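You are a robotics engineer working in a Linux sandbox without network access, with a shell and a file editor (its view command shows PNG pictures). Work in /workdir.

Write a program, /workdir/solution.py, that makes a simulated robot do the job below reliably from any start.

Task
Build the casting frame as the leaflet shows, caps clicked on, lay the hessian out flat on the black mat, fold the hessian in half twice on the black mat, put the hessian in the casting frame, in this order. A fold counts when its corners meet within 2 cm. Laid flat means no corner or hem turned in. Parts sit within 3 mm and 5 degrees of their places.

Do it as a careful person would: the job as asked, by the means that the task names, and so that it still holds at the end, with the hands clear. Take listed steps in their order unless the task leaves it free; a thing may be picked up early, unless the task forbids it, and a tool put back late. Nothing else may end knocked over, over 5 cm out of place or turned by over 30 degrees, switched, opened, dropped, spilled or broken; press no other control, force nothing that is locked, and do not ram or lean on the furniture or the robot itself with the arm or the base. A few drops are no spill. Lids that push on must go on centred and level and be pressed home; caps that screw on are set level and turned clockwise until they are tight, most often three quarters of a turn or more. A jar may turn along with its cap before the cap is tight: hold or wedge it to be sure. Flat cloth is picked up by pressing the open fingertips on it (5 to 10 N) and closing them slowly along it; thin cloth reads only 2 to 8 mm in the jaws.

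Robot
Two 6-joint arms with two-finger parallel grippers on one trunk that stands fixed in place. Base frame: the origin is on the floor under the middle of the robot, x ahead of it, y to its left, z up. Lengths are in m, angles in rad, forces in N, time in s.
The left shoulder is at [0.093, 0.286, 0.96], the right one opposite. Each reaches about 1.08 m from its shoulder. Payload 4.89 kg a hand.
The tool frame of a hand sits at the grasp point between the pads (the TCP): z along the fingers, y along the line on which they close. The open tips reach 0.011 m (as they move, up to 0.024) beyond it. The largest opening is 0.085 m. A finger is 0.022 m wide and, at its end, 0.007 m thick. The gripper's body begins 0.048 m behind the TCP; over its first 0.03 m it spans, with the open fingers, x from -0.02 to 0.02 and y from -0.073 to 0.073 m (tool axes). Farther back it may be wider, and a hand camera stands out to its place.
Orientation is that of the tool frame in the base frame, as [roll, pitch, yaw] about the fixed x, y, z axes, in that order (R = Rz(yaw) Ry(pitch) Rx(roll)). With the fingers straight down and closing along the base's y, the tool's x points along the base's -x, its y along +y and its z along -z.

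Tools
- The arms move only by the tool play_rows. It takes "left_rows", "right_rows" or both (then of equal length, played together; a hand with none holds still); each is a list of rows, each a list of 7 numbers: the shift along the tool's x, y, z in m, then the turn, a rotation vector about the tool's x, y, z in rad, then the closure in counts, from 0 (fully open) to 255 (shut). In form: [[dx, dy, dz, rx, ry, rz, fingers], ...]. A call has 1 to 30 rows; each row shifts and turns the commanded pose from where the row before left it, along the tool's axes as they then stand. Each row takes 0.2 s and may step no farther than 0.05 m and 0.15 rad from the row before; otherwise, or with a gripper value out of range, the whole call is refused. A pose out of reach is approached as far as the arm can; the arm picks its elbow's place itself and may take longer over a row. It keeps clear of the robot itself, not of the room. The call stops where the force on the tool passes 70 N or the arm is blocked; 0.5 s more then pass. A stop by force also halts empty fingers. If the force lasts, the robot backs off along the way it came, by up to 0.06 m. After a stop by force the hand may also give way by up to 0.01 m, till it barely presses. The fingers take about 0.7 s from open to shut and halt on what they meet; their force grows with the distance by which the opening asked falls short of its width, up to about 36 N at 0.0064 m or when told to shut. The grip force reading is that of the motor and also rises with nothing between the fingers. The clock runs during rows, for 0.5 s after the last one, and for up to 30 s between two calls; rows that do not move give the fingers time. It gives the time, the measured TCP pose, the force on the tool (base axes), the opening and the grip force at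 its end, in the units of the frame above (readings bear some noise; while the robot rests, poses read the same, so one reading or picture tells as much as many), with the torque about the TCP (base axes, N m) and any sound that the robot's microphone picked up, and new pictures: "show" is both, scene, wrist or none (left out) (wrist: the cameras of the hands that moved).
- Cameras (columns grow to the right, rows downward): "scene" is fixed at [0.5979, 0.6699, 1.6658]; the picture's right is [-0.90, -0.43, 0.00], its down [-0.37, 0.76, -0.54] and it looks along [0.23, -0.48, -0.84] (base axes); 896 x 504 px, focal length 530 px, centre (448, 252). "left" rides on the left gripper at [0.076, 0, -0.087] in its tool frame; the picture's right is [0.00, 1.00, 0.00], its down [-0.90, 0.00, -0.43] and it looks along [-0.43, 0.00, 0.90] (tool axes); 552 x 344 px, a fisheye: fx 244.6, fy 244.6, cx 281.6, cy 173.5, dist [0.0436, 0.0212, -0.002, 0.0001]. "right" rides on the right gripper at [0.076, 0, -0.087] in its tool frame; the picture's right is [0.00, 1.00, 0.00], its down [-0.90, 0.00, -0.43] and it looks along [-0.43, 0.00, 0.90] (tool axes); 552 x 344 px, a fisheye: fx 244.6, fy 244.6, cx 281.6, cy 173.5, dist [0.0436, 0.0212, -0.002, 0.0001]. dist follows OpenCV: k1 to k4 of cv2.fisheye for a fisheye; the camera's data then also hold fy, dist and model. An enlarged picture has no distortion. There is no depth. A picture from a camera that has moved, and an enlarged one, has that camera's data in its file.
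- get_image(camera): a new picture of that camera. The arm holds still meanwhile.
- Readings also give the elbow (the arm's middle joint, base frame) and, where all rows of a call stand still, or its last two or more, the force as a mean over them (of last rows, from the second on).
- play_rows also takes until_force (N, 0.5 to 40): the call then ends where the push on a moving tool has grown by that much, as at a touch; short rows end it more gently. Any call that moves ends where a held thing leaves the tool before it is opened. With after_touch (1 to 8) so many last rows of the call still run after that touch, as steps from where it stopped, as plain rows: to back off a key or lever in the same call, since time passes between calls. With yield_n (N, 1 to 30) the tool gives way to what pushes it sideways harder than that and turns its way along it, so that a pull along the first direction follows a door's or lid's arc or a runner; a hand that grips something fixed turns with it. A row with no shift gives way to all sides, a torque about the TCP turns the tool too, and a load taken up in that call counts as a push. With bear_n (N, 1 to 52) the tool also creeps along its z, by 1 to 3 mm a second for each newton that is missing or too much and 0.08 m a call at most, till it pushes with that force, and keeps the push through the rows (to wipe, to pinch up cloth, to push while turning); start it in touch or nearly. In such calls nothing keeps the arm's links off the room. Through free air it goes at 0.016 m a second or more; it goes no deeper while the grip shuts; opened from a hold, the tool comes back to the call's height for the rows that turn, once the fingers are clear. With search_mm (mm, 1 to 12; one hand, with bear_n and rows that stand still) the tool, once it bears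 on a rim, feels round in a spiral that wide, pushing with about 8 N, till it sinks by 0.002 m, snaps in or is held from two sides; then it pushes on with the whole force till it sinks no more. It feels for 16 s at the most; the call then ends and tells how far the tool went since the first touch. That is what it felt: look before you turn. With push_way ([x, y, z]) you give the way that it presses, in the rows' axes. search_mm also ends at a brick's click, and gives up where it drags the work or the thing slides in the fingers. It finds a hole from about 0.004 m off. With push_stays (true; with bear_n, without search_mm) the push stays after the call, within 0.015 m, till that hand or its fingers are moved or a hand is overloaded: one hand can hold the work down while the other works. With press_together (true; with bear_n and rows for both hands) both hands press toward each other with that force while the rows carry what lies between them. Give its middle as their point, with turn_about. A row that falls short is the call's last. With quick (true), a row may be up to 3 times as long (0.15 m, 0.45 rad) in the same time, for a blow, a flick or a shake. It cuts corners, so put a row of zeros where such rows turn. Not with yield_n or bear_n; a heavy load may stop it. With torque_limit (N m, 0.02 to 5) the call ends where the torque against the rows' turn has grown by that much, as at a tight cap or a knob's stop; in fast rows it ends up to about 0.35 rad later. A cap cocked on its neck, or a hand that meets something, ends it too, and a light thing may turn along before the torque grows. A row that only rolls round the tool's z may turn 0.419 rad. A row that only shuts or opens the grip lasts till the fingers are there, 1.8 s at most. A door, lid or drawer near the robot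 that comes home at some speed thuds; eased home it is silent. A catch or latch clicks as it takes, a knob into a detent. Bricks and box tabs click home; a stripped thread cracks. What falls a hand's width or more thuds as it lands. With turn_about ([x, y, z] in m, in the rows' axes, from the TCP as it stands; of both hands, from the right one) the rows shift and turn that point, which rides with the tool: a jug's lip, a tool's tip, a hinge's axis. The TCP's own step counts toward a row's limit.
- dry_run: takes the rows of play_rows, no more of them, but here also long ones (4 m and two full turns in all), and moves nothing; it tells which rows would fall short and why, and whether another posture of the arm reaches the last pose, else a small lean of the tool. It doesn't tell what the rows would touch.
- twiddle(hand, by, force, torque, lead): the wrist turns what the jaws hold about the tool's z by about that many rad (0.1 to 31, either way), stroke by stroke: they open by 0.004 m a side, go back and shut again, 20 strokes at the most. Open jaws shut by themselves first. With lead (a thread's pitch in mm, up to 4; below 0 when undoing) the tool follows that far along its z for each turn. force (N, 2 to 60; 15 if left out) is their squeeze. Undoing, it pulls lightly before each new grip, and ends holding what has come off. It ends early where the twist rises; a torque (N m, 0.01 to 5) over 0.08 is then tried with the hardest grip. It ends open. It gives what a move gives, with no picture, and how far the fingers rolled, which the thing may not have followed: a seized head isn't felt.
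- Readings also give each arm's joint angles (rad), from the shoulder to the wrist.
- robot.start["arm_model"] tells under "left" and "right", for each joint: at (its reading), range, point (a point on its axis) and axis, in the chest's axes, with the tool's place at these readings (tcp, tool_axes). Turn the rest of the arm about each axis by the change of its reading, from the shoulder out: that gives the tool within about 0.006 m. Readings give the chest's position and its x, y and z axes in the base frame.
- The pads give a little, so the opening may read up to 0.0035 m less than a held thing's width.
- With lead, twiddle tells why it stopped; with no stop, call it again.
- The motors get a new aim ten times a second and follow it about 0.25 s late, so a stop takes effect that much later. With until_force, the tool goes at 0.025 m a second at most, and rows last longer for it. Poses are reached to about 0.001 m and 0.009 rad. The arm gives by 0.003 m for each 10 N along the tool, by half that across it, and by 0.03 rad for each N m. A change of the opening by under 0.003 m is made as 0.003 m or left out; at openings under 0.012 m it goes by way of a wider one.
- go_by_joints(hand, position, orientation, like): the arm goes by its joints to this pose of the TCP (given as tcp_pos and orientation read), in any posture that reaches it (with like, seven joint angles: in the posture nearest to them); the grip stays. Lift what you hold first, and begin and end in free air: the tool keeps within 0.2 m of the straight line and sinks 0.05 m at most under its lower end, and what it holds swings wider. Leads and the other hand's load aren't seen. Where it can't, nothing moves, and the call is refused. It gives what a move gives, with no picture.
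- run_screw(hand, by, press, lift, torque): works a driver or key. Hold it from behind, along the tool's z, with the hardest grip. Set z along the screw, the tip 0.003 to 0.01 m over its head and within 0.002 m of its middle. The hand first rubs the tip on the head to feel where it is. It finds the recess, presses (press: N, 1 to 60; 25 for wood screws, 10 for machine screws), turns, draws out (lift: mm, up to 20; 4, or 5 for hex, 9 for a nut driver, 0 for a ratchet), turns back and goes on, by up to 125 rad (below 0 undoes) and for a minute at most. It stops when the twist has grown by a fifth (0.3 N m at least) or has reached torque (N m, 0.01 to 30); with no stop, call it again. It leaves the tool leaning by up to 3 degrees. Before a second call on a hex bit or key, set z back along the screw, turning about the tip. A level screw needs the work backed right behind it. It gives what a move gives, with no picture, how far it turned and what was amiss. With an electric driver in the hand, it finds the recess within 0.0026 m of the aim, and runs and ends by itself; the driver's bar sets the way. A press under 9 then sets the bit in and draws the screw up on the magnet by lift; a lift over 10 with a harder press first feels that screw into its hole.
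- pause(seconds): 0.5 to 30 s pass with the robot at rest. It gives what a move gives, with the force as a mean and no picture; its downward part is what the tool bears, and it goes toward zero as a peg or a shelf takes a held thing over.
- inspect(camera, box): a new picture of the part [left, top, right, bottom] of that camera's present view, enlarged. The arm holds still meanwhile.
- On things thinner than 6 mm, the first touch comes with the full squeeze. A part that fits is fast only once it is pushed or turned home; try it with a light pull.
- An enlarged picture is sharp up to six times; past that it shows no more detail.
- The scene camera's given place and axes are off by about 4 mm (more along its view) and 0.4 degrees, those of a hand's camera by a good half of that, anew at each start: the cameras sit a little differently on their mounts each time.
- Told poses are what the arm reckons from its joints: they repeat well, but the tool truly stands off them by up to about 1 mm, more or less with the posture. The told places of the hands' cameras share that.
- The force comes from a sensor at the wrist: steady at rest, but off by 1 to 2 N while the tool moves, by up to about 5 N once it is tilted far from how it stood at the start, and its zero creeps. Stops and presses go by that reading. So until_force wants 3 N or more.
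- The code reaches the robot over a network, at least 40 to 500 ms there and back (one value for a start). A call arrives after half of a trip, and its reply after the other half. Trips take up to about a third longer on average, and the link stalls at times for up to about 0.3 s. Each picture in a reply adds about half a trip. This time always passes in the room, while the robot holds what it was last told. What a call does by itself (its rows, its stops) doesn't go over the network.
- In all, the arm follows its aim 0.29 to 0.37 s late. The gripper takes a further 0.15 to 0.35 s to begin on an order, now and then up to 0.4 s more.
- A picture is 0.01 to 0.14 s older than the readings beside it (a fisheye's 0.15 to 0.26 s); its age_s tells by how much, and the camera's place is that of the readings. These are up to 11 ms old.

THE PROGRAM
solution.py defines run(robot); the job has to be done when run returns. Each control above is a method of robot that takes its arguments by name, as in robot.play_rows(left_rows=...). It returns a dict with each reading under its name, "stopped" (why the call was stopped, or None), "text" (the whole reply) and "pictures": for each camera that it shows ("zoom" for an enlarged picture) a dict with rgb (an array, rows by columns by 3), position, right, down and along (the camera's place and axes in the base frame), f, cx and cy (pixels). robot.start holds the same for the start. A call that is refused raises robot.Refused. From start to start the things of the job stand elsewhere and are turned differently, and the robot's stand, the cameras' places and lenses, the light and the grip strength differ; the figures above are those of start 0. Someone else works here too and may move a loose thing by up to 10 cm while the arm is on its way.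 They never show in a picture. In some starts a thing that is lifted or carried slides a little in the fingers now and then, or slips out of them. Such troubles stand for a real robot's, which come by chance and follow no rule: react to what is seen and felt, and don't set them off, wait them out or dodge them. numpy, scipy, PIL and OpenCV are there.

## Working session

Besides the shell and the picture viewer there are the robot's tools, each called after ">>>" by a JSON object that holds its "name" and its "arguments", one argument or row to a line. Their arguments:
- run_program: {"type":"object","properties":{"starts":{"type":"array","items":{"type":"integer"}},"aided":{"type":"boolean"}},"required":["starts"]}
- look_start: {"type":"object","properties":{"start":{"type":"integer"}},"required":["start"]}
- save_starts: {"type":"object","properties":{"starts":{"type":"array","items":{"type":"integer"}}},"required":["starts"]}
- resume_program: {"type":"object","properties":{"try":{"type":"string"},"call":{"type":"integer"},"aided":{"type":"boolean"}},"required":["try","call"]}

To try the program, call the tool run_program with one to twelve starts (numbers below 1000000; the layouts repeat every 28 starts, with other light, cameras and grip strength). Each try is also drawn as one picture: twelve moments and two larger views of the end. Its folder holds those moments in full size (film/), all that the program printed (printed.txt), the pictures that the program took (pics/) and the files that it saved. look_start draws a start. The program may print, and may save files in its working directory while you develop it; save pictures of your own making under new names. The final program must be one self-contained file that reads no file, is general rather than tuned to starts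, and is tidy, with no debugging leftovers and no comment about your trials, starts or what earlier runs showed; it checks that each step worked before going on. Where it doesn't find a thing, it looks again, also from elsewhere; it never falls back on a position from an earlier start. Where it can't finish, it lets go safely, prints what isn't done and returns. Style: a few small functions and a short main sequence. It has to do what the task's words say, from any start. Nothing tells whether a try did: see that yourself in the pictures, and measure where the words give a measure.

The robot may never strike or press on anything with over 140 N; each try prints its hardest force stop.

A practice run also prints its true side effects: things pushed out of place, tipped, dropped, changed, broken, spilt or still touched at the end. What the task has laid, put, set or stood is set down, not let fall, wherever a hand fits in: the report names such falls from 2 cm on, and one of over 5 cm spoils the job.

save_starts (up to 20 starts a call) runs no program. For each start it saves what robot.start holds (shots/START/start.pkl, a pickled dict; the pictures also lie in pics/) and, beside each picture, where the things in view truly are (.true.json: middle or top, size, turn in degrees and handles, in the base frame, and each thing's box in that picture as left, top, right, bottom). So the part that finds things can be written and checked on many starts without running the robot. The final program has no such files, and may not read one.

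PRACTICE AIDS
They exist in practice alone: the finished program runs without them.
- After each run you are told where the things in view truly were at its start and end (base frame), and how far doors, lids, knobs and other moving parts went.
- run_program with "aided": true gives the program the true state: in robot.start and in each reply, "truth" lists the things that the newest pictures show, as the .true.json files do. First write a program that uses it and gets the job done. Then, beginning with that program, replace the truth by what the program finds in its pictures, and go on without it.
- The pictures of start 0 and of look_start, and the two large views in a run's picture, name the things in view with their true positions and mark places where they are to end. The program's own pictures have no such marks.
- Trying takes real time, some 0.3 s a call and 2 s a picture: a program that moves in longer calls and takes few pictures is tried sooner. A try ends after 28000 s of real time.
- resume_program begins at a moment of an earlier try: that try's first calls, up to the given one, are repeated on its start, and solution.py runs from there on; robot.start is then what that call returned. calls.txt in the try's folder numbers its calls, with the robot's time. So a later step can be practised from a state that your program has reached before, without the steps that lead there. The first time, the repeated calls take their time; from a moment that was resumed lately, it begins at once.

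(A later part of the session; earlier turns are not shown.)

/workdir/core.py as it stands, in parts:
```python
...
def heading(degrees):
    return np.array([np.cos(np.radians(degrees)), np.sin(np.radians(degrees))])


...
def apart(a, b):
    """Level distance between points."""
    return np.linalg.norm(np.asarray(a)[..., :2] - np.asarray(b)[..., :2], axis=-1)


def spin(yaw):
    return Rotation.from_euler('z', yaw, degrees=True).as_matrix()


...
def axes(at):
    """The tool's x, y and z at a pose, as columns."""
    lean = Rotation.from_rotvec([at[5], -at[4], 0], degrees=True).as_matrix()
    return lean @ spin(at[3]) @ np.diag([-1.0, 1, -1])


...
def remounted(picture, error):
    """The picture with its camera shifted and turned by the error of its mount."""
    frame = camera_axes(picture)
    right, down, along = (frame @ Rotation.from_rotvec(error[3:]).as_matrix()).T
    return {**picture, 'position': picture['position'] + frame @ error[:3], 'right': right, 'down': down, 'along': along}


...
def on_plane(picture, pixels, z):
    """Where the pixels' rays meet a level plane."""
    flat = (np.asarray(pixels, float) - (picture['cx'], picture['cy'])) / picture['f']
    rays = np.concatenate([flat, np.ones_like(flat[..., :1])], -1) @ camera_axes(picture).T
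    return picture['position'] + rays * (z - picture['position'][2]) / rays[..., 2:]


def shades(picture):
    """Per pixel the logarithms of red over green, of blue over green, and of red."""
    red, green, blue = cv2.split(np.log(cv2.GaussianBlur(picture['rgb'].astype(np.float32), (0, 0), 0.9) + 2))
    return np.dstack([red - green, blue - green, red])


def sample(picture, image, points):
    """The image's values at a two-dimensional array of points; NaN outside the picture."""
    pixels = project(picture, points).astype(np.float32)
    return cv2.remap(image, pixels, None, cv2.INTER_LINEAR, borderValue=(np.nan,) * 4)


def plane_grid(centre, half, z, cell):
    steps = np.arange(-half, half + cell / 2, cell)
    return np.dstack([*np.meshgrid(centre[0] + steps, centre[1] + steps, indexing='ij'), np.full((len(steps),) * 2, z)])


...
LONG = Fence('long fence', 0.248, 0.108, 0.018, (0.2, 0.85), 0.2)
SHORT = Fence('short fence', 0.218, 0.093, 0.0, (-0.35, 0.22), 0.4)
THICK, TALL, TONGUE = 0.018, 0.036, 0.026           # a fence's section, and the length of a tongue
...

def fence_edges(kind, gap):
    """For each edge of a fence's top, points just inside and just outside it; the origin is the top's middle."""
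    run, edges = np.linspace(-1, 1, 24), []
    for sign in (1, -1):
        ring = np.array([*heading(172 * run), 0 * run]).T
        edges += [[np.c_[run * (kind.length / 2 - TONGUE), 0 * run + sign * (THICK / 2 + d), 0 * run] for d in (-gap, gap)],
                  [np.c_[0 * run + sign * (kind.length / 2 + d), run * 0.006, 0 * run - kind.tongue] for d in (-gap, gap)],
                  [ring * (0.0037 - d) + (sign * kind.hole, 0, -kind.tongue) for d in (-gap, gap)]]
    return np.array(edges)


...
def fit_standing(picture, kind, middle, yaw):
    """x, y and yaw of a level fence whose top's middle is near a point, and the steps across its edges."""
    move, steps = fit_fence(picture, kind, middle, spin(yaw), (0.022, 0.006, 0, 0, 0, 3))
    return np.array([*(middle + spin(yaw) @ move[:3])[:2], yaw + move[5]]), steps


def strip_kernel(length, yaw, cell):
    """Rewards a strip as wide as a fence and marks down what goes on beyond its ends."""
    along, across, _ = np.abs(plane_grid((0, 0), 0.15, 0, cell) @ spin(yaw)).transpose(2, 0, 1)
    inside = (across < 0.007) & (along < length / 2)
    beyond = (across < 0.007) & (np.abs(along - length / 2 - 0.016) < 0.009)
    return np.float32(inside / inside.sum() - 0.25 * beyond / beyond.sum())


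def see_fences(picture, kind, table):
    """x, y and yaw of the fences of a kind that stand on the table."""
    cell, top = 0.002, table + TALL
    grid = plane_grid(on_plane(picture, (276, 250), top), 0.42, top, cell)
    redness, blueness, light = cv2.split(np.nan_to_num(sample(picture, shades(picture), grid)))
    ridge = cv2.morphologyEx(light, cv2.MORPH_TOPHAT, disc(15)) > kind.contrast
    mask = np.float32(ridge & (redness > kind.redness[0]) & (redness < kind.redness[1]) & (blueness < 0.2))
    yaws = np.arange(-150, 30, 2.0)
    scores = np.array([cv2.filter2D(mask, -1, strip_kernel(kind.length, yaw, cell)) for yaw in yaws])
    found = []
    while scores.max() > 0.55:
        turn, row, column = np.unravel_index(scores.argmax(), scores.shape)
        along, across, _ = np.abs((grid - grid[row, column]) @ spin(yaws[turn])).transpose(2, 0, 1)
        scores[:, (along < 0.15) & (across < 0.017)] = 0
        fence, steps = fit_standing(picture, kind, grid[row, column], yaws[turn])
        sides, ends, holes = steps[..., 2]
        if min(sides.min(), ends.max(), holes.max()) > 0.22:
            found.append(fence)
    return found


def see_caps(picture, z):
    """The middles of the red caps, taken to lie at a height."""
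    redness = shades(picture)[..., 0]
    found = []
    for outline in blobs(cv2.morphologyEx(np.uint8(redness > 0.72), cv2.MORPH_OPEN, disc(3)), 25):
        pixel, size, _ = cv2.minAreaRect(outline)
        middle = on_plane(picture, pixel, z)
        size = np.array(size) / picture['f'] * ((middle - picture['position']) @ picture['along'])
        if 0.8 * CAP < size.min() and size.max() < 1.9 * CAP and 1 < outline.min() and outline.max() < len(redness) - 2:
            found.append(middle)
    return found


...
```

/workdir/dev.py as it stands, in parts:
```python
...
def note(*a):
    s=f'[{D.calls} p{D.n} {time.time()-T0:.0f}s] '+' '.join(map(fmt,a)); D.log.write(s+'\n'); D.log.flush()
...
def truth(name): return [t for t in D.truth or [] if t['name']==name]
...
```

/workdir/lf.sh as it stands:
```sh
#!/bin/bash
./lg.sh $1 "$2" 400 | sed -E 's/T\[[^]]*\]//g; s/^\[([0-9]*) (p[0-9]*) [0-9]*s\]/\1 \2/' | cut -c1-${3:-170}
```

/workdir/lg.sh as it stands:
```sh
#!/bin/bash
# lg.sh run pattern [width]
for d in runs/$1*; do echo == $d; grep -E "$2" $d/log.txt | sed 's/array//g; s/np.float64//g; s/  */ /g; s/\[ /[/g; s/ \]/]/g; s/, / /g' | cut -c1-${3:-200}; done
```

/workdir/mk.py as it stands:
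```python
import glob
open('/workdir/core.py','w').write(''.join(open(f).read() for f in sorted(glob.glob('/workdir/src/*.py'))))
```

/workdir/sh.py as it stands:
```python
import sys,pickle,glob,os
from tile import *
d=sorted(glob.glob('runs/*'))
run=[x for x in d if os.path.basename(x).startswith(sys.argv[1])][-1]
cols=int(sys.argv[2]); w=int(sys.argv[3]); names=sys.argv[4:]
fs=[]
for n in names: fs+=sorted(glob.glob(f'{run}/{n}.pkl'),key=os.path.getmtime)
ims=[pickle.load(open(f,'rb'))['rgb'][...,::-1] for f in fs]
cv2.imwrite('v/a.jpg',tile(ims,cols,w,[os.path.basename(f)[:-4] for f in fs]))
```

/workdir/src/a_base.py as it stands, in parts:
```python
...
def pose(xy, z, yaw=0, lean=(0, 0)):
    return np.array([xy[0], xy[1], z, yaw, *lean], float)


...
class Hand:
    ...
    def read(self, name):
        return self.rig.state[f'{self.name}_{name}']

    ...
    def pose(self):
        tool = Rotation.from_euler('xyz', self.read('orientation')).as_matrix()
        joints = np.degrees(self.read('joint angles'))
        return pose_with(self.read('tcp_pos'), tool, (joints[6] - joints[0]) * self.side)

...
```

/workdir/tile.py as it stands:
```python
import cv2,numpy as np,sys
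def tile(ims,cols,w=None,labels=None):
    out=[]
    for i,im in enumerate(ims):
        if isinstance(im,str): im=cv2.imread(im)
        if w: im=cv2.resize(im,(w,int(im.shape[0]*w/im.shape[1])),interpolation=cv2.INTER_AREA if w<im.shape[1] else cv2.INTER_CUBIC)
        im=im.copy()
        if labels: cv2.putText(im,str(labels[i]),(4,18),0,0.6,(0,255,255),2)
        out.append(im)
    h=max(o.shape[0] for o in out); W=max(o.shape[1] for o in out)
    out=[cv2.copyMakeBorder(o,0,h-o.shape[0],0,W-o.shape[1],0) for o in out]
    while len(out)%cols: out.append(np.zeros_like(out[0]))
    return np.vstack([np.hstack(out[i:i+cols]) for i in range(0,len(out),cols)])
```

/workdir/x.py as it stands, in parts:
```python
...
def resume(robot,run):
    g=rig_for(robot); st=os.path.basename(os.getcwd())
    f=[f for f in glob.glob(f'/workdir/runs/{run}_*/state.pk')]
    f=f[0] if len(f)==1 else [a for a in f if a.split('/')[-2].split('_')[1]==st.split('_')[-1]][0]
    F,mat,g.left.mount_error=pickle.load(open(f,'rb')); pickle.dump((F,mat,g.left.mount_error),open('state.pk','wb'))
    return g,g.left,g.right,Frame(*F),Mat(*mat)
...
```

```bash
cd /workdir; cat > st.py <<'E'
import re,glob,sys,numpy as np
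num=lambda s:[float(x) for x in re.findall(r'-?\d+\.\d*(?:e-?\d+)?',s)]
for d in sorted(glob.glob(f'runs/{sys.argv[1]}*')):
    L=open(d+'/log.txt').read().split('\n'); out=[]; seq=[]
    for l in L:
        if ' frame [' in l:
            v=num(l.split('frame')[1]); print(d[5:],'F err %.1f %.1f z %.1f yaw %.2f'%((v[0]-.77)*1e3,(v[1]-.305)*1e3,(v[2]-.759)*1e3,v[3]),np.round(v[4:10],1))
        if ' down L' in l:
            v=num(l.split(' down L')[1]); seq.append(v)
        elif seq and 'jiggled' not in l and 'heard' not in l:
            v=seq[-1]; h=v[-4:]
            out.append('%s(%+.1f %+.1f %+.1f|%s)'%('c' if h[2]>0.81 else 'F',(v[0]-h[0])*1e3,(v[1]-h[1])*1e3,v[3]-h[3],','.join('%d'%round((s[2]-h[2])*1e3) for s in seq))); seq=[]
    print('   ',' '.join(out[:9]))
E
python3 st.py 076
```

```text
076_start56 F err 0.0 -1.5 z 0.8 yaw -0.08 [-1.2 -1.2  3.2 -1.3 -0.1  0.4]
    F(-0.3 +0.5 -0.0|44,0) F(+0.1 +0.3 -0.1|0) F(+0.5 -0.7 +0.3|2) F(+758.9 +363.6 -90.1|807) F(-0.1 -0.3 -0.0|-1) c(+0.1 -0.8 -0.0|-1) c(-0.3 -0.7 -0.0|-2) c(+0.1 -0.6 -0.0|-1) c(+0.1 -1.3 -0.1|0)
076_start57 F err -0.6 1.3 z 0.2 yaw -0.05 [-1.  -1.7 -7.3 -6.   1.3  0.9]
    F(-0.7 -0.1 +0.1|43,0) F(-1.4 -0.9 +0.1|45,-1) F(+1.0 -0.1 -0.2|-1) F(+0.3 -1.5 -0.0|39,3,3,4,3) F(+719.7 -306.2 -96.3|1646)
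076_start58 F err -0.4 -0.6 z 0.3 yaw -0.01 [-1.2 -2.9  2.5 -2.6 -0.   0.4]
    F(-0.6 +0.6 -0.1|1)
076_start59 F err -1.1 0.4 z 0.2 yaw 0.05 [-1.5 -0.1 -2.7 -4.3 -1.7  0.1]
    F(-0.6 -0.7 -0.0|43,-1) F(+0.3 -0.1 +0.1|0) F(+1.3 +0.0 -0.1|26,-1) F(+777.8 +465.3 -90.2|777) F(+0.5 -0.1 -0.0|9,6,4,2) c(+1.3 -1.0 +0.1|-3) c(+1.1 -0.7 -0.2|-3) c(+1.2 -0.9 +0.0|-2) c(+1.2 +0.1 -0.1|-4)
076_start60 F err -1.0 1.5 z 0.1 yaw -0.25 [ 1.9 -2.6 -1.9 -5.6 -2.3 -0.7]
    F(+0.8 -0.3 -0.1|41,-3) F(-0.4 -0.4 -0.1|43,-2) F(+1.1 +0.6 +0.0|17,6,1) F(+897.8 +435.6 -90.2|784) F(+0.5 -0.1 +0.0|8,1) c(+1.5 -0.3 -0.4|-3) c(+0.9 -0.5 +0.1|-3) c(-0.6 -0.1 -0.0|15,16,16,16,15) F(+696.7 +485.8 -90.3|745)
076_start61 F err -0.7 -0.8 z 0.2 yaw -0.35 [ 0.6  0.6 -4.3 -1.3  1.2  1.1]
    F(+0.7 +0.3 +0.2|-1) F(+0.1 +0.3 +0.0|-1) F(+0.6 +0.6 +0.0|0) F(+937.9 +223.0 -90.1|771) F(+0.3 +0.6 +0.1|-1) c(+1.2 +0.2 +0.0|-4) c(+0.0 +0.1 +0.0|-4) c(+1.1 -0.8 -0.0|2) c(+0.1 -0.6 +0.1|-4)
076_start62 F err -0.2 -0.4 z 0.6 yaw 0.24 [ 1.2 -0.3 -3.3 -1.4  0.6  1. ]
    F(-0.4 +0.4 -0.1|43,-1) F(-0.1 +0.4 -0.0|0) F(+0.8 -0.2 +0.1|0) F(+0.1 -1.4 -0.0|29,1) c(-0.2 -1.3 -0.1|0) c(+0.3 -1.8 -0.2|0) c(-0.4 -0.5 -0.1|0) c(+0.4 +0.2 +0.0|0)
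076_start63 F err 0.4 0.2 z 0.6 yaw 0.01 [-2.6 -2.2 -3.7 -1.1  4.2  0.2]
    F(-0.1 -0.1 -0.0|-1) F(+0.1 -0.3 -0.1|0) F(+1.0 +0.0 +0.2|1) F(+849.2 +344.3 -89.9|772) F(-0.3 -0.2 -0.0|9,8,8,8,8) F(+769.9 +250.9 -89.6|744)
076_start64 F err -1.9 1.4 z -0.7 yaw 0.13 [-1.6 -0.3 -5.9 -1.5  2.2  1.7]
    F(-0.5 -0.8 +0.3|1) F(+0.0 -0.8 -0.0|0) F(+1.2 +0.1 +0.1|17,12,12,12,11) F(+896.7 +113.9 -87.4|752) F(+866.3 +496.9 -90.1|796) F(+1344.9 +324.0 -90.1|826,826,827,826,827,755) F(+1304.3 +315.7 -89.9|801,801,802,801,802,735) F(+924.5 +416.6 -89.5|861,860,861,861,861,794) F(+1193.6 +496.6 -90.4|830,830,830,830,830,764)
076_start65 F err -1.5 0.4 z -0.2 yaw 0.33 [-0.8 -1.8 -6.  -1.2 -0.7  0.8]
    F(-0.6 -0.4 +0.1|43,-1) F(-0.1 -0.1 -0.2|0) F(+1.1 +0.7 +0.1|23,15,15,15,15) F(+1001.5 +16.1 -94.5|774) F(+815.5 +376.0 -89.8|763) F(-0.3 -0.2 -0.0|41,41,41,41,41) F(+925.3 +272.4 -89.2|790) F(+1437.3 +104.2 -94.9|916,917,917,911,910,846) F(+926.0 +314.2 -94.6|829,826,825,825,825,760)
076_start66 F err 0.6 1.0 z 0.2 yaw 0.00 [ 0.4 -2.9  2.7 -1.8  3.6  0.9]
    F(-0.8 -0.8 +0.3|0) F(+0.2 -0.3 -0.0|-1) F(+939.3 +436.2 -90.2|810) F(+0.1 -0.7 -0.3|-1)
076_start67 F err 0.9 0.2 z 0.3 yaw 0.17 [-0.6 -2.3 -6.7 -4.1  2.9  1.1]
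    F(-0.4 -0.2 -0.1|-1) F(+0.8 -0.4 +0.0|17,-2) F(+0.4 -0.2 -0.1|0) F(-0.8 -0.5 +0.0|27,1) c(-1.0 -1.3 -0.1|11,0) c(-0.6 -1.6 -0.0|7,-2) c(-1.1 -1.6 +0.1|0) c(-0.6 -1.3 -0.0|0)
```

```bash
cd /workdir; grep -c "left the tool" runs/076*/log.txt | tr '\n' ' '; ./lf.sh 076_start60 'cap|CAP|set down' 200 | tail -n 9;  ./lf.sh 076_start61 'cap|CAP|set down|left the' 130 | tail -n 14; grep -h " caps " runs/076*/log.txt | cut -c1-140 | sed 's/np.float64//g'
```

```text
runs/076_start56/log.txt:0 runs/076_start57/log.txt:0 runs/076_start58/log.txt:1 runs/076_start59/log.txt:0 runs/076_start60/log.txt:1 runs/076_start61/log.txt:2 runs/076_start62/log.txt:0 runs/076_start63/log.txt:2 runs/076_start64/log.txt:1 runs/076_start65/log.txt:2 runs/076_start66/log.txt:2 runs/076_start67/log.txt:0 161 p35 cap [0.7165 0.4551 0.7491] -90
175 p36 cap above L[0.6613 0.2143 0.8404][-90.2 -0.1 0.3] F[-0.4 3.5 10.7]  w=0.0177 [([0.661 0.213 0.822] 4) ([0.878 0.398 0.803] 0) ([0.878 0.212 0.803] 0) ([0.872 0.452 0.749] 0)]
184 p36 CAP FAILED L[0.66 0.2139 0.8369][-90.3 0.3 0.1] F[0.6 -0.4 3.5]  w=0.0177 ['None' 'None' 'None' 'None' 'None' 'None' 'None' 'None' 'None']
187 p36 set down L[0.7167 0.4558 0.7647][-90.3 -0.1 0.] F[-0.6 -0.1 1.4]  w=0.0177
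199 p41 cap [0.7154 0.4553 0.7491] -90
213 p42 cap above L[0.6608 0.2142 0.8404][-90.1 0.2 -0.2] F[-0.8 0.3 7.0]  w=0.0177 [([0.66 0.214 0.822] 1) ([0.878 0.398 0.803] 0) ([0.878 0.212 0.803] 0) ([0.872 0.452 0.749] 0)]
242 p52 cap [0.8717 0.453 0.7491] -90
256 p53 cap above L[0.6611 0.4 0.84][-90.6 0.1 -0.] F[-0.3 0.1 -0.2]  w=0.0177 [([0.662 0.212 0.803] 0) ([0.878 0.398 0.803] 0) ([0.878 0.212 0.803] 0) ([0.661 0.399 0.822] 0)]
261 p54 caps [(0.0005254276468720558) (0.0013657188598344497) (0.0014617593226790852) (0.0013106004481337455)] [([0.662 0.212 0.803] 0) ([0.878 0.398 0.803] 0) ([0.878 0.212 0.803] 0) ([0.662 0.398 0.
161 p34 cap [0.828 0.5007 0.7492] -90
170 p34 * {'stopped': 'stopped in row 4 (left hand): the held thing left the tool; the commanded pose is now the measured one' 'st
175 p35 cap above L[0.6609 0.2121 0.8395][-89.9 0. -0.1] F[1.3 0.0 -0.2]  w=0.0 [([0.878 0.212 0.803] 0) ([0.857 0.455 0.749] 0) (
175 p35 CAP FAILED L[0.6609 0.2121 0.8395][-89.9 0. -0.1] F[1.3 0.0 -0.2]  w=0.0 []
179 p37 cap [0.5406 0.4532 0.7492] -90
181 p38 cap [0.5302 0.4674 0.7492] -90
183 p39 cap [0.5258 0.4777 0.7492] -90
185 p40 cap [0.5215 0.4865 0.7492] -90
187 p41 cap [0.5174 0.4977 0.7492] -90
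200 p43 cap [0.8134 0.477 0.7492] -75
211 p44 cap above L[0.6618 0.2115 0.8402][-75.1 0.2 0.1] F[0.7 -0.5 -0.8]  w=0.0176 [([0.878 0.212 0.803] 0) ([0.857 0.455 0.749] 
218 p46 cap [0.857 0.4537 0.7492] -90
232 p47 cap above L[0.6611 0.3969 0.8403][-90.1 -0.5 0.] F[1.0 0.1 -0.5]  w=0.0176 [([0.878 0.212 0.803] 0) ([0.661 0.398 0.822] 1
237 p48 caps [(0.00044561579229545554) (0.0007993425306528817) (0.002267066006046119) (0.0002478334275607436)] [([0.878 0.212 0.80
[190 p39 279s] caps [(0.0021964897057382094), (0.0016305779420770074), (0.0020972621810087713), (0.0
[190 p37 288s] caps [(0.0023259248102421126), (0.001433239981138779), (0.0018084152939418625), (0.00
[261 p54 387s] caps [(0.0005254276468720558), (0.0013657188598344497), (0.0014617593226790852), (0.0
[237 p48 321s] caps [(0.00044561579229545554), (0.0007993425306528817), (0.002267066006046119), (0.0
[193 p38 285s] caps [(0.0019121476778386048), (0.0010913212781820515), (0.002055997468106219), (0.00
[189 p37 297s] caps [(0.0008470423836564481), (0.001177149698221649), (0.0026927924706373757), (0.00
```

```bash
cd /workdir; ./lf.sh 076_start60 '.' 170 | awk '$1>=165 && $1<=232' | cut -c1-150; python3 sh.py 076_start60 3 400 p031 p036 p042
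```

```text
168 p35 gripped L[0.7161 0.4558 0.7678][-90.3 -0.1 0.1] F[0.0 -0.2 -0.2]  w=0.0177
175 p36 cap above L[0.6613 0.2143 0.8404][-90.2 -0.1 0.3] F[-0.4 3.5 10.7]  w=0.0177 [([0.661 0.213 0.822] 4) ([0.878 0.398 0.803] 0) ([0.878 0.212 0.
176 p36 down L[0.6619 0.2136 0.8363][-90.2 0.2 0.2] F[1.1 -1.2 -1.2]  w=0.018 [0.6606 0.214 0.8216 -90.2747]
177 p36 jiggled L[0.6596 0.2127 0.8376][-90.2 -0.1 -0.2] F[0.2 -1.2 5.5]  w=0.0177
178 p36 down L[0.6601 0.2132 0.8377][-90.2 -0.1 -0.3] F[0.2 -1.1 1.7]  w=0.0177 [0.6606 0.214 0.8216 -90.2747]
179 p36 jiggled L[0.6601 0.2134 0.8376][-90.3 0. 0.1] F[0.6 -0.9 6.3]  w=0.0177
180 p36 down L[0.6605 0.2137 0.8377][-90.2 0.2 -0.1] F[0.5 -0.9 1.7]  w=0.0177 [0.6606 0.214 0.8216 -90.2747]
181 p36 jiggled L[0.6599 0.2137 0.8377][-90.3 -0.2 -0.1] F[0.2 -2.5 6.3]  w=0.0177
182 p36 down L[0.6608 0.2144 0.8379][-90.2 -0.2 -0.2] F[-0.4 -0.8 1.9]  w=0.0177 [0.6606 0.214 0.8216 -90.2747]
183 p36 jiggled L[0.6601 0.214 0.837][-90.3 -0. 0.3] F[1.6 -2.0 6.2]  w=0.0177
184 p36 down L[0.66 0.2139 0.8369][-90.3 0.3 0.1] F[0.6 -0.4 3.5]  w=0.0177 [0.6606 0.214 0.8216 -90.2747]
184 p36 CAP FAILED L[0.66 0.2139 0.8369][-90.3 0.3 0.1] F[0.6 -0.4 3.5]  w=0.0177 ['None' 'None' 'None' 'None' 'None' 'None' 'None' 'None' 'None']
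187 p36 set down L[0.7167 0.4558 0.7647][-90.3 -0.1 0.] F[-0.6 -0.1 1.4]  w=0.0177
199 p41 cap [0.7154 0.4553 0.7491] -90
206 p41 gripped L[0.7153 0.455 0.7674][-90.1 0. -0.2] F[-0.5 -0.4 -0.1]  w=0.0177
213 p42 cap above L[0.6608 0.2142 0.8404][-90.1 0.2 -0.2] F[-0.8 0.3 7.0]  w=0.0177 [([0.66 0.214 0.822] 1) ([0.878 0.398 0.803] 0) ([0.878 0.212 0.80
214 p42 down L[0.6617 0.2142 0.8372][-90. 0.4 0.3] F[-0.3 -0.1 1.6]  w=0.0177 [0.6606 0.214 0.8216 -90.1029]
215 p42 jiggled L[0.66 0.2127 0.8369][-90. -0.4 -0.2] F[0.1 -0.8 4.2]  w=0.0177
216 p42 down L[0.6603 0.2131 0.8372][-90.1 -0. -0.3] F[0.1 -0.2 2.9]  w=0.0177 [0.6606 0.214 0.8216 -90.1029]
217 p42 jiggled L[0.6599 0.2139 0.8363][-90.1 -0. 0.] F[-0.3 -0.8 4.4]  w=0.0177
218 p42 down L[0.6608 0.2138 0.8365][-90. 0.2 0.1] F[-0.2 0.4 1.6]  w=0.0177 [0.6606 0.214 0.8216 -90.1029]
219 p42 jiggled L[0.6617 0.2128 0.8245][-90.1 0.1 -0.] F[6.9 -6.3 1.7]  w=0.0177
220 p42 * {'heard': 'snap'}
220 p42 down L[0.6621 0.2124 0.8183][-90. 0.5 0.] F[0.4 -0.9 0.0]  w=0.0177 [0.6606 0.214 0.8216 -90.1029]
```

View /workdir/v/a.jpg

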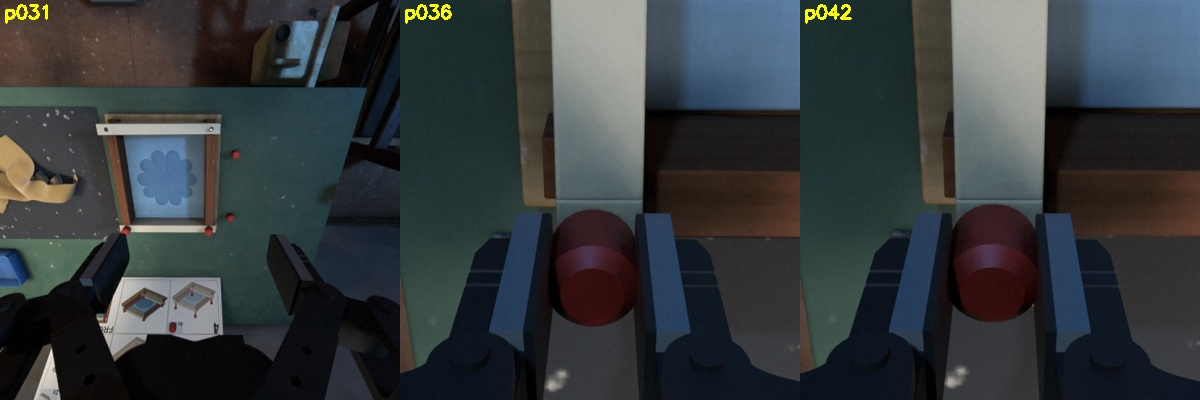

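```bash
cd /workdir; ./lf.sh 076 'placed' 200 | sed -E 's/^[0-9]+ //; s/([0-9]\.[0-9]{2})[0-9]+/\1/g' | cut -c1-150 | head -48
```

```text
== runs/076_start56
p10 placed [-4.51 -0.10 -0.1] [1.28 0.76 0.08 0.95 0.23 0.31] [([0.77 0.21 0.77] 0) ([1.00 0.27 0.75] 0)]
p14 placed [0.36 -1.47 0.00] [0.90 0.73 0.64 0.41 0.17 0.57] [([0.77 0.21 0.77] 0) ([0.77 0.39 0.77] 0)]
p18 placed [0.41 0.19 -0.08] [1.24 0.70 1.19 1.25 0.58 0.68] [([0.66 0.30 0.77] 0) ([1.04 0.01 0.75] 0)]
p24 placed [-1.00 -0.51 -0.04] [1.07 1.04 1.15 1.26 0.53 0.58] [([0.66 0.30 0.77] 0) ([0.87 0.30 0.77] 0)]
== runs/076_start57
p10 placed [-5.2 0.95 0.01] [1.15 0.67 0.17 0.94 0.21 0.29] [([0.77 0.21 0.77] 0) ([1.00 0.32 0.75] 0)]
p14 placed [0.76 0.10 0.13] [0.85 0.69 0.49 0.41 0.19 0.46] [([0.77 0.21 0.77] 0) ([0.77 0.39 0.77] 0)]
p18 placed [0.11 -0.01 -0.00] [1.17 0.77 1.14 1.55 0.59 0.60] [([0.66 0.30 0.77] 0) ([1.02 0.02 0.75] 0)]
== runs/076_start58
p10 placed [-0.50 -0.12 0.16] [1.03 0.69 0.47 0.41 0.22 0.30] [([0.77 0.21 0.77] 0) ([1.01 0.33 0.75] 0)]
== runs/076_start59
p10 placed [-4.94 0.04 -0.10] [1.19 0.69 0.13 0.90 0.21 0.26] [([0.77 0.21 0.77] 0) ([1.02 0.32 0.75] 0)]
p14 placed [-0.17 -0.61 0.04] [0.86 0.68 0.54 0.40 0.13 0.28] [([0.77 0.21 0.77] 0) ([0.77 0.39 0.77] 0)]
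p18 placed [0.03 0.48 -0.01] [1.25 0.72 1.08 1.21 0.55 0.59] [([0.66 0.30 0.77] 0) ([1.04 0.01 0.75] 0)]
p24 placed [6.75 -6.27 3.06] [0.89 0.77 2.06 0.01 1.41 0.04] [([0.66 0.30 0.77] 0) ([0.87 0.30 0.78] 5)]
== runs/076_start60
p10 placed [-4.01 0.70 -0.58] [1.07 0.72 0.08 0.94 0.22 0.25] [([0.77 0.21 0.77] 0) ([1.01 0.34 0.75] 0)]
p14 placed [1.09 -0.68 0.16] [0.95 0.64 0.53 0.42 0.09 0.40] [([0.77 0.21 0.77] 0) ([0.77 0.39 0.77] 0)]
p18 placed [-0.41 -5.62 -0.90] [1.22 0.68 1.37 0.03 1.40 0.45] [([0.66 0.30 0.78] 5) ([1.04 0.03 0.75] 0)]
p24 placed [6.88 -7.40 2.83] [0.94 0.71 2.11 0.04 0.99 0.02] [([0.66 0.30 0.78] 5) ([0.87 0.30 0.78] 5)]
== runs/076_start61
p10 placed [-0.56 -0.73 0.01] [1.02 0.71 0.48 0.42 0.20 0.31] [([0.77 0.21 0.77] 0) ([0.99 0.31 0.75] 0)]
p14 placed [0.86 -0.48 -0.13] [0.92 0.74 0.57 0.41 0.21 0.44] [([0.77 0.21 0.77] 0) ([0.77 0.39 0.77] 0)]
p18 placed [0.46 0.19 -0.14] [1.42 0.73 1.19 1.22 0.63 0.54] [([0.66 0.30 0.77] 0) ([1.03 0.02 0.75] 0)]
p24 placed [-0.05 -1.25 -0.07] [1.01 0.99 1.10 1.14 0.56 0.54] [([0.66 0.30 0.77] 0) ([0.87 0.30 0.77] 0)]
== runs/076_start62
p10 placed [-4.90 -0.42 -0.15] [1.12 0.72 0.16 0.94 0.22 0.27] [([0.77 0.21 0.77] 0) ([1.02 0.31 0.75] 0)]
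p14 placed [-0.05 -0.73 0.28] [0.91 0.71 0.54 0.41 0.15 0.49] [([0.77 0.21 0.77] 0) ([0.77 0.39 0.77] 0)]
p18 placed [0.22 -1.08 0.11] [1.28 0.72 1.29 1.29 0.50 0.65] [([0.66 0.30 0.77] 0) ([1.03 0.05 0.75] 0)]
p22 placed [-0.68 0.31 0.11] [1.03 1.03 1.06 1.20 0.52 0.59] [([0.66 0.30 0.77] 0) ([0.87 0.30 0.77] 0)]
== runs/076_start63
p10 placed [-4.31 0.64 0.12] [1.17 0.78 0.09 0.94 0.24 0.30] [([0.77 0.21 0.77] 0) ([0.99 0.29 0.75] 0)]
p14 placed [-0.18 -0.64 -0.01] [0.91 0.67 0.57 0.46 0.16 0.29] [([0.77 0.21 0.77] 0) ([0.77 0.39 0.77] 0)]
p18 placed [1.84 -0.04 0.04] [1.68 0.86 1.25 1.31 0.55 0.61] [([0.66 0.30 0.77] 0) ([1.03 0.02 0.75] 0)]
== runs/076_start64
p10 placed [-4.74 0.41 0.31] [1.22 0.76 0.11 0.99 0.22 0.28] [([0.77 0.21 0.77] 0) ([1.02 0.29 0.75] 0)]
p14 placed [0.22 -0.37 -0.00] [0.86 0.67 0.52 0.41 0.13 0.38] [([0.77 0.21 0.77] 0) ([0.77 0.39 0.77] 0)]
== runs/076_start65
p10 placed [-4.70 0.37 0.10] [1.10 0.70 0.12 0.95 0.21 0.24] [([0.77 0.21 0.77] 0) ([0.99 0.30 0.75] 0)]
p14 placed [0.22 -0.27 0.18] [0.88 0.68 0.49 0.39 0.16 0.39] [([0.77 0.21 0.77] 0) ([0.77 0.39 0.77] 0)]
== runs/076_start66
p10 placed [-3.94 0.92 0.20] [1.06 0.72 0.15 0.94 0.22 0.22] [([0.77 0.21 0.77] 0) ([1.01 0.28 0.75] 0)]
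p14 placed [0.23 -0.94 0.03] [0.92 0.67 0.56 0.43 0.11 0.40] [([0.77 0.21 0.77] 0) ([0.77 0.39 0.77] 0)]
p23 placed [1.48 -0.76 -0.50] [1.36 0.73 1.29 1.19 0.54 0.67] [([0.96 0.06 0.75] 94) ([0.66 0.30 0.77] 0)]
== runs/076_start67
p10 placed [-5.24 -0.12 -0.01] [1.26 0.73 0.16 0.96 0.22 0.33] [([0.77 0.21 0.77] 0) ([1.01 0.31 0.75] 0)]
p14 placed [0.47 -0.77 0.31] [0.84 0.70 0.52 0.40 0.18 0.73] [([0.77 0.21 0.77] 0) ([0.77 0.39 0.77] 0)]
```

```bash
cd /workdir; ./lf.sh 076_start64 '.' 150 | awk '$1>=58 && $1<=67'; sed -n 60,68p runs/076_start64/calls.txt | cut -c1-140
cat > solution.py <<'E'
import sys; sys.path.insert(0,'/workdir')
from x import *
def run(robot):
    g,L,R,F,mat=resume(robot,'076')
    L.opening=0.0
    s=L.pose; note('start',L)
    for z in np.arange(0.832,0.812,-0.002):
        L.go(pose(s,z,s[3]),step=0.002,still=3); g.robot.get_image(camera='scene')
        note('z',L,[(t['centre'],t['tilt']) for t in truth('short fence')][:1])
E
```

```text
58 p16 gripped L[0.9771 0.0426 0.777][-87.4 21.6 0.9] F[-0.1 -0.3 0.5]  w=0.018
61 p17 in hand [1.014 -1.7605 4.5926] [0.1861 0.4926 0. 1.265 0. 1.0535] 0.0180 [([0.66 0.304 0.849] 0) ([1.03 0.02 0.758] 0)]
66 p17 down L[0.6607 0.3241 0.8123][-89.8 0. 1.2] F[5.7 -0.7 -9.0]  w=0.018 [0.6593 0.3242 0.7953 -89.8658]
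67 p17 jiggled L[0.6605 0.3248 0.8075][-89.9 0. -0.9] F[7.2 0.7 3.2]  w=0.018
60 115.8 s play_rows
61 115.9 s inspect
62 117.2 s play_rows
63 118.3 s play_rows
64 119.5 s play_rows
65 120.6 s play_rows
66 122.8 s play_rows
67 127.4 s play_rows
68 128.6 s play_rows
```

>>> {"name": "resume_program", "arguments": {
  "try": "076_start64",
  "call": 65,
  "aided": true
}}

```text
start 64: the program ran to its end; ended at 140 s after 20 calls; force stops 0; side effects: cf short0 is still touched; picture: runs/077_start64/film.png
truly, at the start (base frame, m): long fence middle [0.953, 0.33, 0.758], turned -88.0 degrees; short fence middle [0.985, 0.023, 0.758], turned -88.0 degrees; long fence middle [1.026, 0.291, 0.758], turned -91.0 degrees; short fence middle [1.03, 0.02, 0.758], turned -90.0 degrees; pin cap middle [0.656, 0.474, 0.749], turned -30.0 degrees; pin cap middle [0.733, 0.471, 0.749], turned -27.0 degrees; pin cap middle [0.806, 0.451, 0.749], turned 3.0 degrees; pin cap middle [0.921, 0.483, 0.749], turned -10.0 degrees; hessian middle [0.782, -0.016, 0.759], its own corners [[0.764, 0.093, 0.743], [0.796, -0.004, 0.743], [0.867, -0.114, 0.743], [0.679, -0.031, 0.743]], 35% lying open; black mat top [0.785, -0.015, 0.742], turned -90.0 degrees; casting frame top [0.77, 0.305, 0.761], turned -90.0 degrees; red peg middle [0.79, -0.26, 0.748], turned -95.0 degrees
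truly, at the end (base frame, m): long fence middle [0.771, 0.212, 0.776], turned 0.0 degrees; short fence middle [0.661, 0.305, 0.794], turned -90.0 degrees; long fence middle [0.77, 0.399, 0.776], turned 0.0 degrees; short fence middle [1.03, 0.02, 0.758], turned -90.0 degrees; pin cap middle [0.656, 0.474, 0.749], turned -30.0 degrees; pin cap middle [0.733, 0.471, 0.749], turned -27.0 degrees; pin cap middle [0.806, 0.451, 0.749], turned 3.0 degrees; pin cap middle [0.921, 0.483, 0.749], turned -10.0 degrees; hessian middle [0.782, -0.016, 0.759], its own corners [[0.764, 0.093, 0.743], [0.796, -0.004, 0.743], [0.867, -0.114, 0.743], [0.679, -0.031, 0.743]], 35% lying open; black mat top [0.785, -0.015, 0.742], turned -90.0 degrees; casting frame top [0.77, 0.305, 0.761], turned -90.0 degrees; red peg middle [0.79, -0.26, 0.748], turned -95.0 degrees; yellow peg middle [0.85, -0.26, 0.748], turned -86.0 degrees; grey t-shirt middle [0.894, -0.53, 0.742], its own corners (two of the hem, then the upper outer ends) [[0.634, -0.712, 0.742], [0.634, -0.348, 0.743], [1.021, -0.255, 0.743], [1.021, -0.805, 0.743]], the middle of its top edge [1.118, -0.53, 0.742], 100% lying open
```

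```bash
cd /workdir; ./lg.sh 077 '.' 170
```

```text
== runs/077_start64
[0 p0 72s] start L[0.6587 0.3242 0.8392][-89.9 0.2 0.1] F[0.0 -0.2 -0.4] T[0.05 0.0 0.01] w=0.018
[2 p1 75s] z L[0.6593 0.3243 0.8321][-89.4 -0.3 0.1] F[0.3 -0.2 -0.3] T[0.03 0.05 0.01] w=0.018 [([0.66 0.305 0.813] 0)]
[4 p2 77s] z L[0.6585 0.3242 0.8296][-90.2 0. -0.1] F[0.2 -0.6 0.3] T[0.08 0.03 0.01] w=0.018 [([0.659 0.305 0.811] 0)]
[6 p3 79s] z L[0.6583 0.3242 0.8287][-89.7 0. -0.1] F[0.2 -0.5 -0.1] T[0.08 0.04 0.02] w=0.018 [([0.659 0.305 0.81] 0)]
[8 p4 80s] z L[0.6593 0.3243 0.8255][-90.2 0. -0.1] F[-0.5 0.0 -0.6] T[-0.01 -0.07 0.0] w=0.018 [([0.66 0.305 0.806] 0)]
[10 p5 82s] z L[0.6594 0.324 0.8241][-89.7 0. -0.1] F[-0.7 -0.4 -0.5] T[0.05 -0.1 0.0] w=0.018 [([0.66 0.305 0.805] 0)]
[12 p6 84s] z L[0.6584 0.3241 0.823][-90.2 -0. 0.] F[-0.2 -0.4 1.4] T[-0.27 -0.08 0.04] w=0.018 [([0.659 0.305 0.804] 0)]
[14 p7 86s] z L[0.6584 0.3241 0.8228][-90.1 0.1 -0.] F[-1.9 0.7 7.3] T[-0.25 -0.08 -0.22] w=0.018 [([0.659 0.305 0.804] 0)]
[16 p8 88s] z L[0.6585 0.3241 0.8227][-90. 0.3 0.1] F[-5.1 1.1 18.5] T[-0.31 -0.05 -0.15] w=0.018 [([0.659 0.305 0.804] 0)]
[18 p9 91s] z L[0.6607 0.324 0.8094][-89.6 0. -0.4] F[6.5 -1.5 -0.4] T[-0.01 -0.09 -0.32] w=0.018 [([0.661 0.305 0.793] 5)]
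[20 p10 93s] z L[0.6605 0.3239 0.8102][-89.7 -0.1 0.4] F[13.9 -3.0 -6.7] T[-0.08 -0.19 -0.03] w=0.018 [([0.661 0.305 0.794] 4)]
```

```bash
cd /workdir; python3 - <<'E'
import pickle,cv2,numpy as np
from tile import *
fs=['runs/076_start58/p014.pkl','runs/076_start58/p018.pkl','runs/076_start66/p018.pkl','runs/076_start66/p024.pkl']
ims=[pickle.load(open(f,'rb'))['rgb'][...,::-1] for f in fs]; print(ims[0].shape)
cv2.imwrite('v/a.jpg',tile(ims,4,380,[f[-16:-4] for f in fs]))
E
```

```text
(552, 552, 3)
```

View /workdir/v/a.jpg

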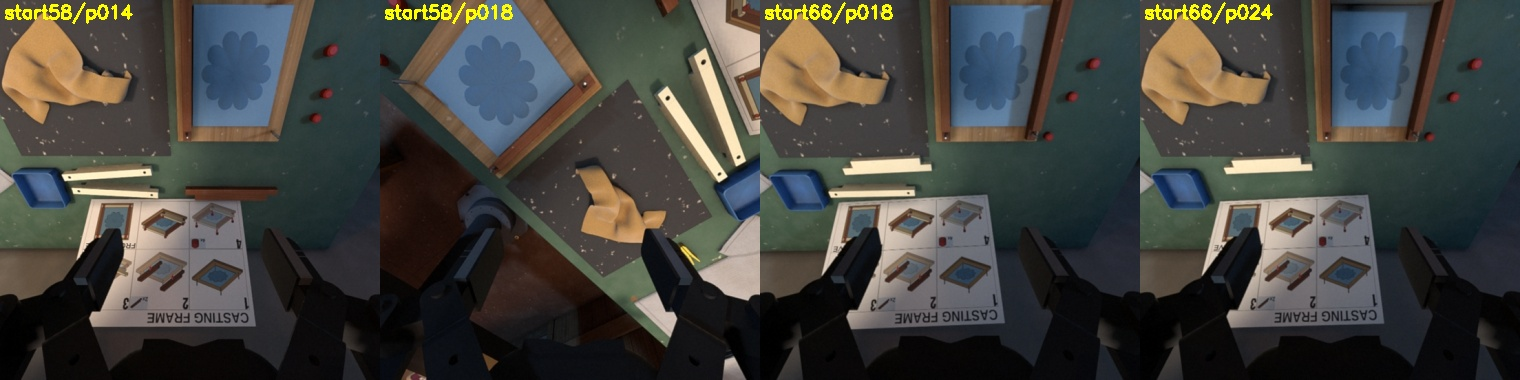

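```bash
cd /workdir; python3 - <<'E'
s=open('src/b_see.py').read()
a=s.index('def fence_edges'); b=s.index('def strip_kernel')
s=s[:a]+'''def standing_edges(kind, gap):
    """For each edge of a fence's top, points just inside and just outside it; the origin is the top's middle."""
    run, edges = np.linspace(-1, 1, 24), []
    for sign in (1, -1):
        ring = np.array([*heading(172 * run), 0 * run]).T
        edges += [[np.c_[run * (kind.length / 2 - TONGUE), 0 * run + sign * (THICK / 2 + d), 0 * run] for d in (-gap, gap)],
                  [np.c_[0 * run + sign * (kind.length / 2 + d), run * 0.006, 0 * run - kind.tongue] for d in (-gap, gap)],
                  [ring * (0.0037 - d) + (sign * kind.hole, 0, -kind.tongue) for d in (-gap, gap)]]
    return np.array(edges)


def fallen_edges(kind, gap):
    """The same for a fence on its side, its top toward -y: the sides, the tongues' ends and the shoulders."""
    run, edges = np.linspace(-1, 1, 24), []
    tongues = TALL / 4 if kind.tongue else -TALL / 4
    for sign in (1, -1):
        edges += [[np.c_[run * (kind.length / 2 - TONGUE), 0 * run + sign * (TALL / 2 + d), 0 * run] for d in (-gap, gap)]]
        edges += [[np.c_[0 * run + sign * (end + d), y + run * 0.006, 0 * run] for d in (-gap, gap)]
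                  for end, y in ((kind.length / 2, tongues), (kind.length / 2 - TONGUE, -tongues))]
    return np.array(edges)


def edge_steps(picture, image, edges, origins, turns):
    """For fences at several places: the image's mean step from outside to inside across each edge."""
    points = origins[:, None] + edges.reshape(-1, 3) @ turns.swapaxes(1, 2)
    values = sample(picture, image, points).reshape(len(points), *edges.shape)
    return np.nan_to_num(values[:, :, 0] - values[:, :, 1]).mean(2)


def fit_fence(picture, kind, middle, turn, spread, edges=standing_edges):
    """Lays a fence on the picture's edges, starting from its upper face's middle and its axes.

    Gives the shift (m) and the turn (degrees) in those axes, which spread limits, and the steps in
    colour across the three pairs of edges.
    """
    def steps(moves, gap):
        turns = turn @ Rotation.from_rotvec(moves[:, 3:], degrees=True).as_matrix()
        return edge_steps(picture, image, edges(kind, gap), middle + moves[:, :3] @ turn.T, turns)
    image, random = shades(picture), np.random.default_rng(0)
    pixel = np.linalg.norm(middle - picture['position']) / picture['f']
    trials = random.uniform(-1, 1, (3000, 6)) * spread
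    for gap in np.geomspace(0.0025, max(0.0004, 0.8 * pixel), 9):
        elite = trials[np.argsort(-np.sqrt(np.linalg.norm(steps(trials, gap), axis=-1)) @ np.tile([2, 1, 1], 2))[:40]]
        trials = elite[random.integers(20, size=500)] + 0.6 * np.subtract(*elite[random.integers(40, size=(2, 500))])
    best = np.median(elite, 0)
    return best, steps(best[None], 0.002)[0].reshape(2, 3, 3).swapaxes(0, 1)


def fit_level(picture, kind, middle, yaw, along, edges):
    """x, y and yaw of a level fence whose upper face's middle is near a point, and the steps across its edges."""
    move, steps = fit_fence(picture, kind, middle, spin(yaw), (along, 0.006, 0, 0, 0, 3), edges)
    return np.array([*(middle + spin(yaw) @ move[:3])[:2], yaw + move[5]]), steps


'''+s[b:]
s=s.replace("fence, steps = fit_standing(picture, kind, grid[row, column], yaws[turn])","fence, steps = fit_level(picture, kind, grid[row, column], yaws[turn], 0.022, standing_edges)")
s=s.replace('''def see_caps(picture, z):''','''def see_fallen(picture, kind, table):
    """x, y and yaw of the fences of a kind that lie on their sides, the plainest first."""
    cell, top = 0.003, table + THICK
    grid = plane_grid(on_plane(picture, (276, 250), top), 0.42, top, cell)
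    light = sample(picture, shades(picture), grid)[..., 2]
    def step(edge, yaw):
        inside, outside = (np.rint(points[::6] @ spin(yaw).T / cell).astype(int)[:, :2] for points in edge)
        return np.mean([np.roll(light, -a, (0, 1)) - np.roll(light, -b, (0, 1)) for a, b in zip(inside, outside)], 0)
    yaws = np.arange(-180, 180, 3.0)
    scores = np.nan_to_num([np.sort([step(edge, yaw) for edge in fallen_edges(kind, 0.004)], 0)[1] for yaw in yaws])
    found = []
    for _ in range(6):
        turn, row, column = np.unravel_index(scores.argmax(), scores.shape)
        sc = scores.max()
        scores[:, apart(grid, grid[row, column]) < 0.03] = 0
        fence, steps = fit_level(picture, kind, grid[row, column], yaws[turn], 0.006, fallen_edges)
        note('fallen', sc, fence, steps[..., 2].ravel(), sample(picture, shades(picture), grid[row:row + 1, column:column + 1]).ravel())
    return found


def see_caps(picture, z):''')
open('src/b_see.py','w').write(s)
E
python3 mk.py; cat > t_fallen.py <<'E'
import core,pickle,sys,time
from core import *
np.set_printoptions(precision=3,suppress=True,linewidth=200)
out=[]
core.note=lambda *a: out.append(a)
for f,kind in [('076_start58/p014',LONG),('076_start58/p016',LONG),('076_start58/p015',LONG),('076_start66/p018',SHORT),('076_start66/p024',SHORT),('076_start66/p028',SHORT),('076_start56/p007',SHORT),('076_start56/p007',LONG)]:
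    p=pickle.load(open(f'runs/{f}.pkl','rb')); p=remounted(p,p['err']); t=time.time(); out.clear()
    see_fallen(p,kind,0.74); print(f,kind.name,round(time.time()-t,1))
    for o in out[:3]: print('   %.2f'%o[1],*o[2:])
E
python3 t_fallen.py
```

```text
076_start58/p014 long fence 1.5
   2.03 [ 1.373  0.072 43.821] [ 0.014  0.027 -0.316  0.908  0.352 -0.011] [ 0.558 -0.218  4.137]
   2.02 [   1.38    -0.096 -139.026] [ 0.017 -0.022  0.019  0.033 -1.613  0.011] [-0.151  0.264  2.806]
   2.02 [ 0.62  -0.112 48.487] [ 0.    -0.009  0.049  0.    -0.729  0.   ] [nan nan nan]
076_start58/p016 long fence 1.5
   1.87 [  0.466  -0.224 -77.578] [0. 0. 0. 0. 0. 0.] [nan nan nan]
   1.81 [   0.528    0.208 -100.196] [ 0.037 -0.041 -0.005 -0.036  0.     1.105] [ 0.252 -0.009  3.99 ]
   1.76 [  1.188   0.125 123.534] [ 0.008 -0.041  1.122 -0.108  0.131 -0.114] [ 0.152 -0.221  5.117]
076_start58/p015 long fence 1.5
   2.86 [ 1.181  0.231 44.272] [ 0.016 -0.025  0.429  1.636 -0.001 -0.049] [0.025 0.002 4.71 ]
   2.81 [   1.146    0.221 -135.57 ] [ 0.102 -0.006 -0.135  0.003  1.514  0.002] [ 0.137 -0.022  4.738]
   2.73 [   1.145    0.261 -122.505] [-0.013  0.025  1.803  0.556 -0.017  0.036] [-0.094  0.123  4.455]
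076_start66/p018 short fence 1.6
   2.39 [   1.379    0.063 -119.091] [-0.001 -0.022  1.334  0.06  -0.005 -0.359] [-0.068  0.074  4.531]
   2.36 [   0.681    0.115 -140.246] [-0.008 -0.008  0.    -0.153  0.     0.019] [nan nan nan]
   2.34 [   1.393    0.026 -118.051] [ 0.001 -0.012 -0.078 -0.366  1.177  0.281] [ 0.438 -0.189  4.188]
076_start66/p024 short fence 1.5
   2.40 [   0.663    0.129 -130.057] [-0.01  -0.     0.     0.31   0.    -0.163] [nan nan nan]
   2.37 [   1.389    0.028 -117.759] [ 0.009 -0.013  0.002 -0.356  1.189  0.171] [ 0.435 -0.149  4.214]
   2.32 [   0.643    0.053 -139.72 ] [ 0.     0.023  0.     0.029  0.    -0.22 ] [nan nan nan]
076_start66/p028 short fence 1.8
   2.50 [   0.946   -0.247 -183.204] [-0.023  0.203  1.107  0.    -0.077  0.   ] [-0.18  -0.209  4.505]
   2.35 [   0.948   -0.274 -185.22 ] [-0.041  0.025  1.309  0.    -0.355  0.   ] [ 0.037 -0.025  5.123]
   2.13 [  0.917  -0.32  -15.54 ] [-0.015 -0.057  0.    -0.005  0.018  1.217] [-0.142 -0.193  4.552]
076_start56/p007 short fence 1.7
   2.06 [ 0.744 -0.092 93.791] [ 0.05  -0.042  1.589  0.    -0.008  0.   ] [ 0.226 -0.449  5.131]
   2.06 [ 0.757 -0.067 87.898] [ 0.035 -0.034  0.34   0.     1.558  0.   ] [ 0.191 -0.301  4.654]
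   2.01 [ 0.705 -0.082 70.659] [ 0.061 -0.03   1.447  0.     0.01   0.   ] [ 0.023 -0.053  4.299]
076_start56/p007 long fence 1.6
   2.06 [ 0.744 -0.108 82.178] [ 0.033 -0.021  1.517  0.     0.015  0.   ] [ 0.211 -0.424  5.219]
   2.03 [ 0.726 -0.079 83.921] [ 0.076  0.033 -0.3    0.     1.544  0.   ] [ 0.226 -0.493  5.229]
   1.99 [   0.699   -0.095 -110.85 ] [-0.03   0.054  0.     1.459  0.     0.006] [ 0.01  -0.034  4.277]
```

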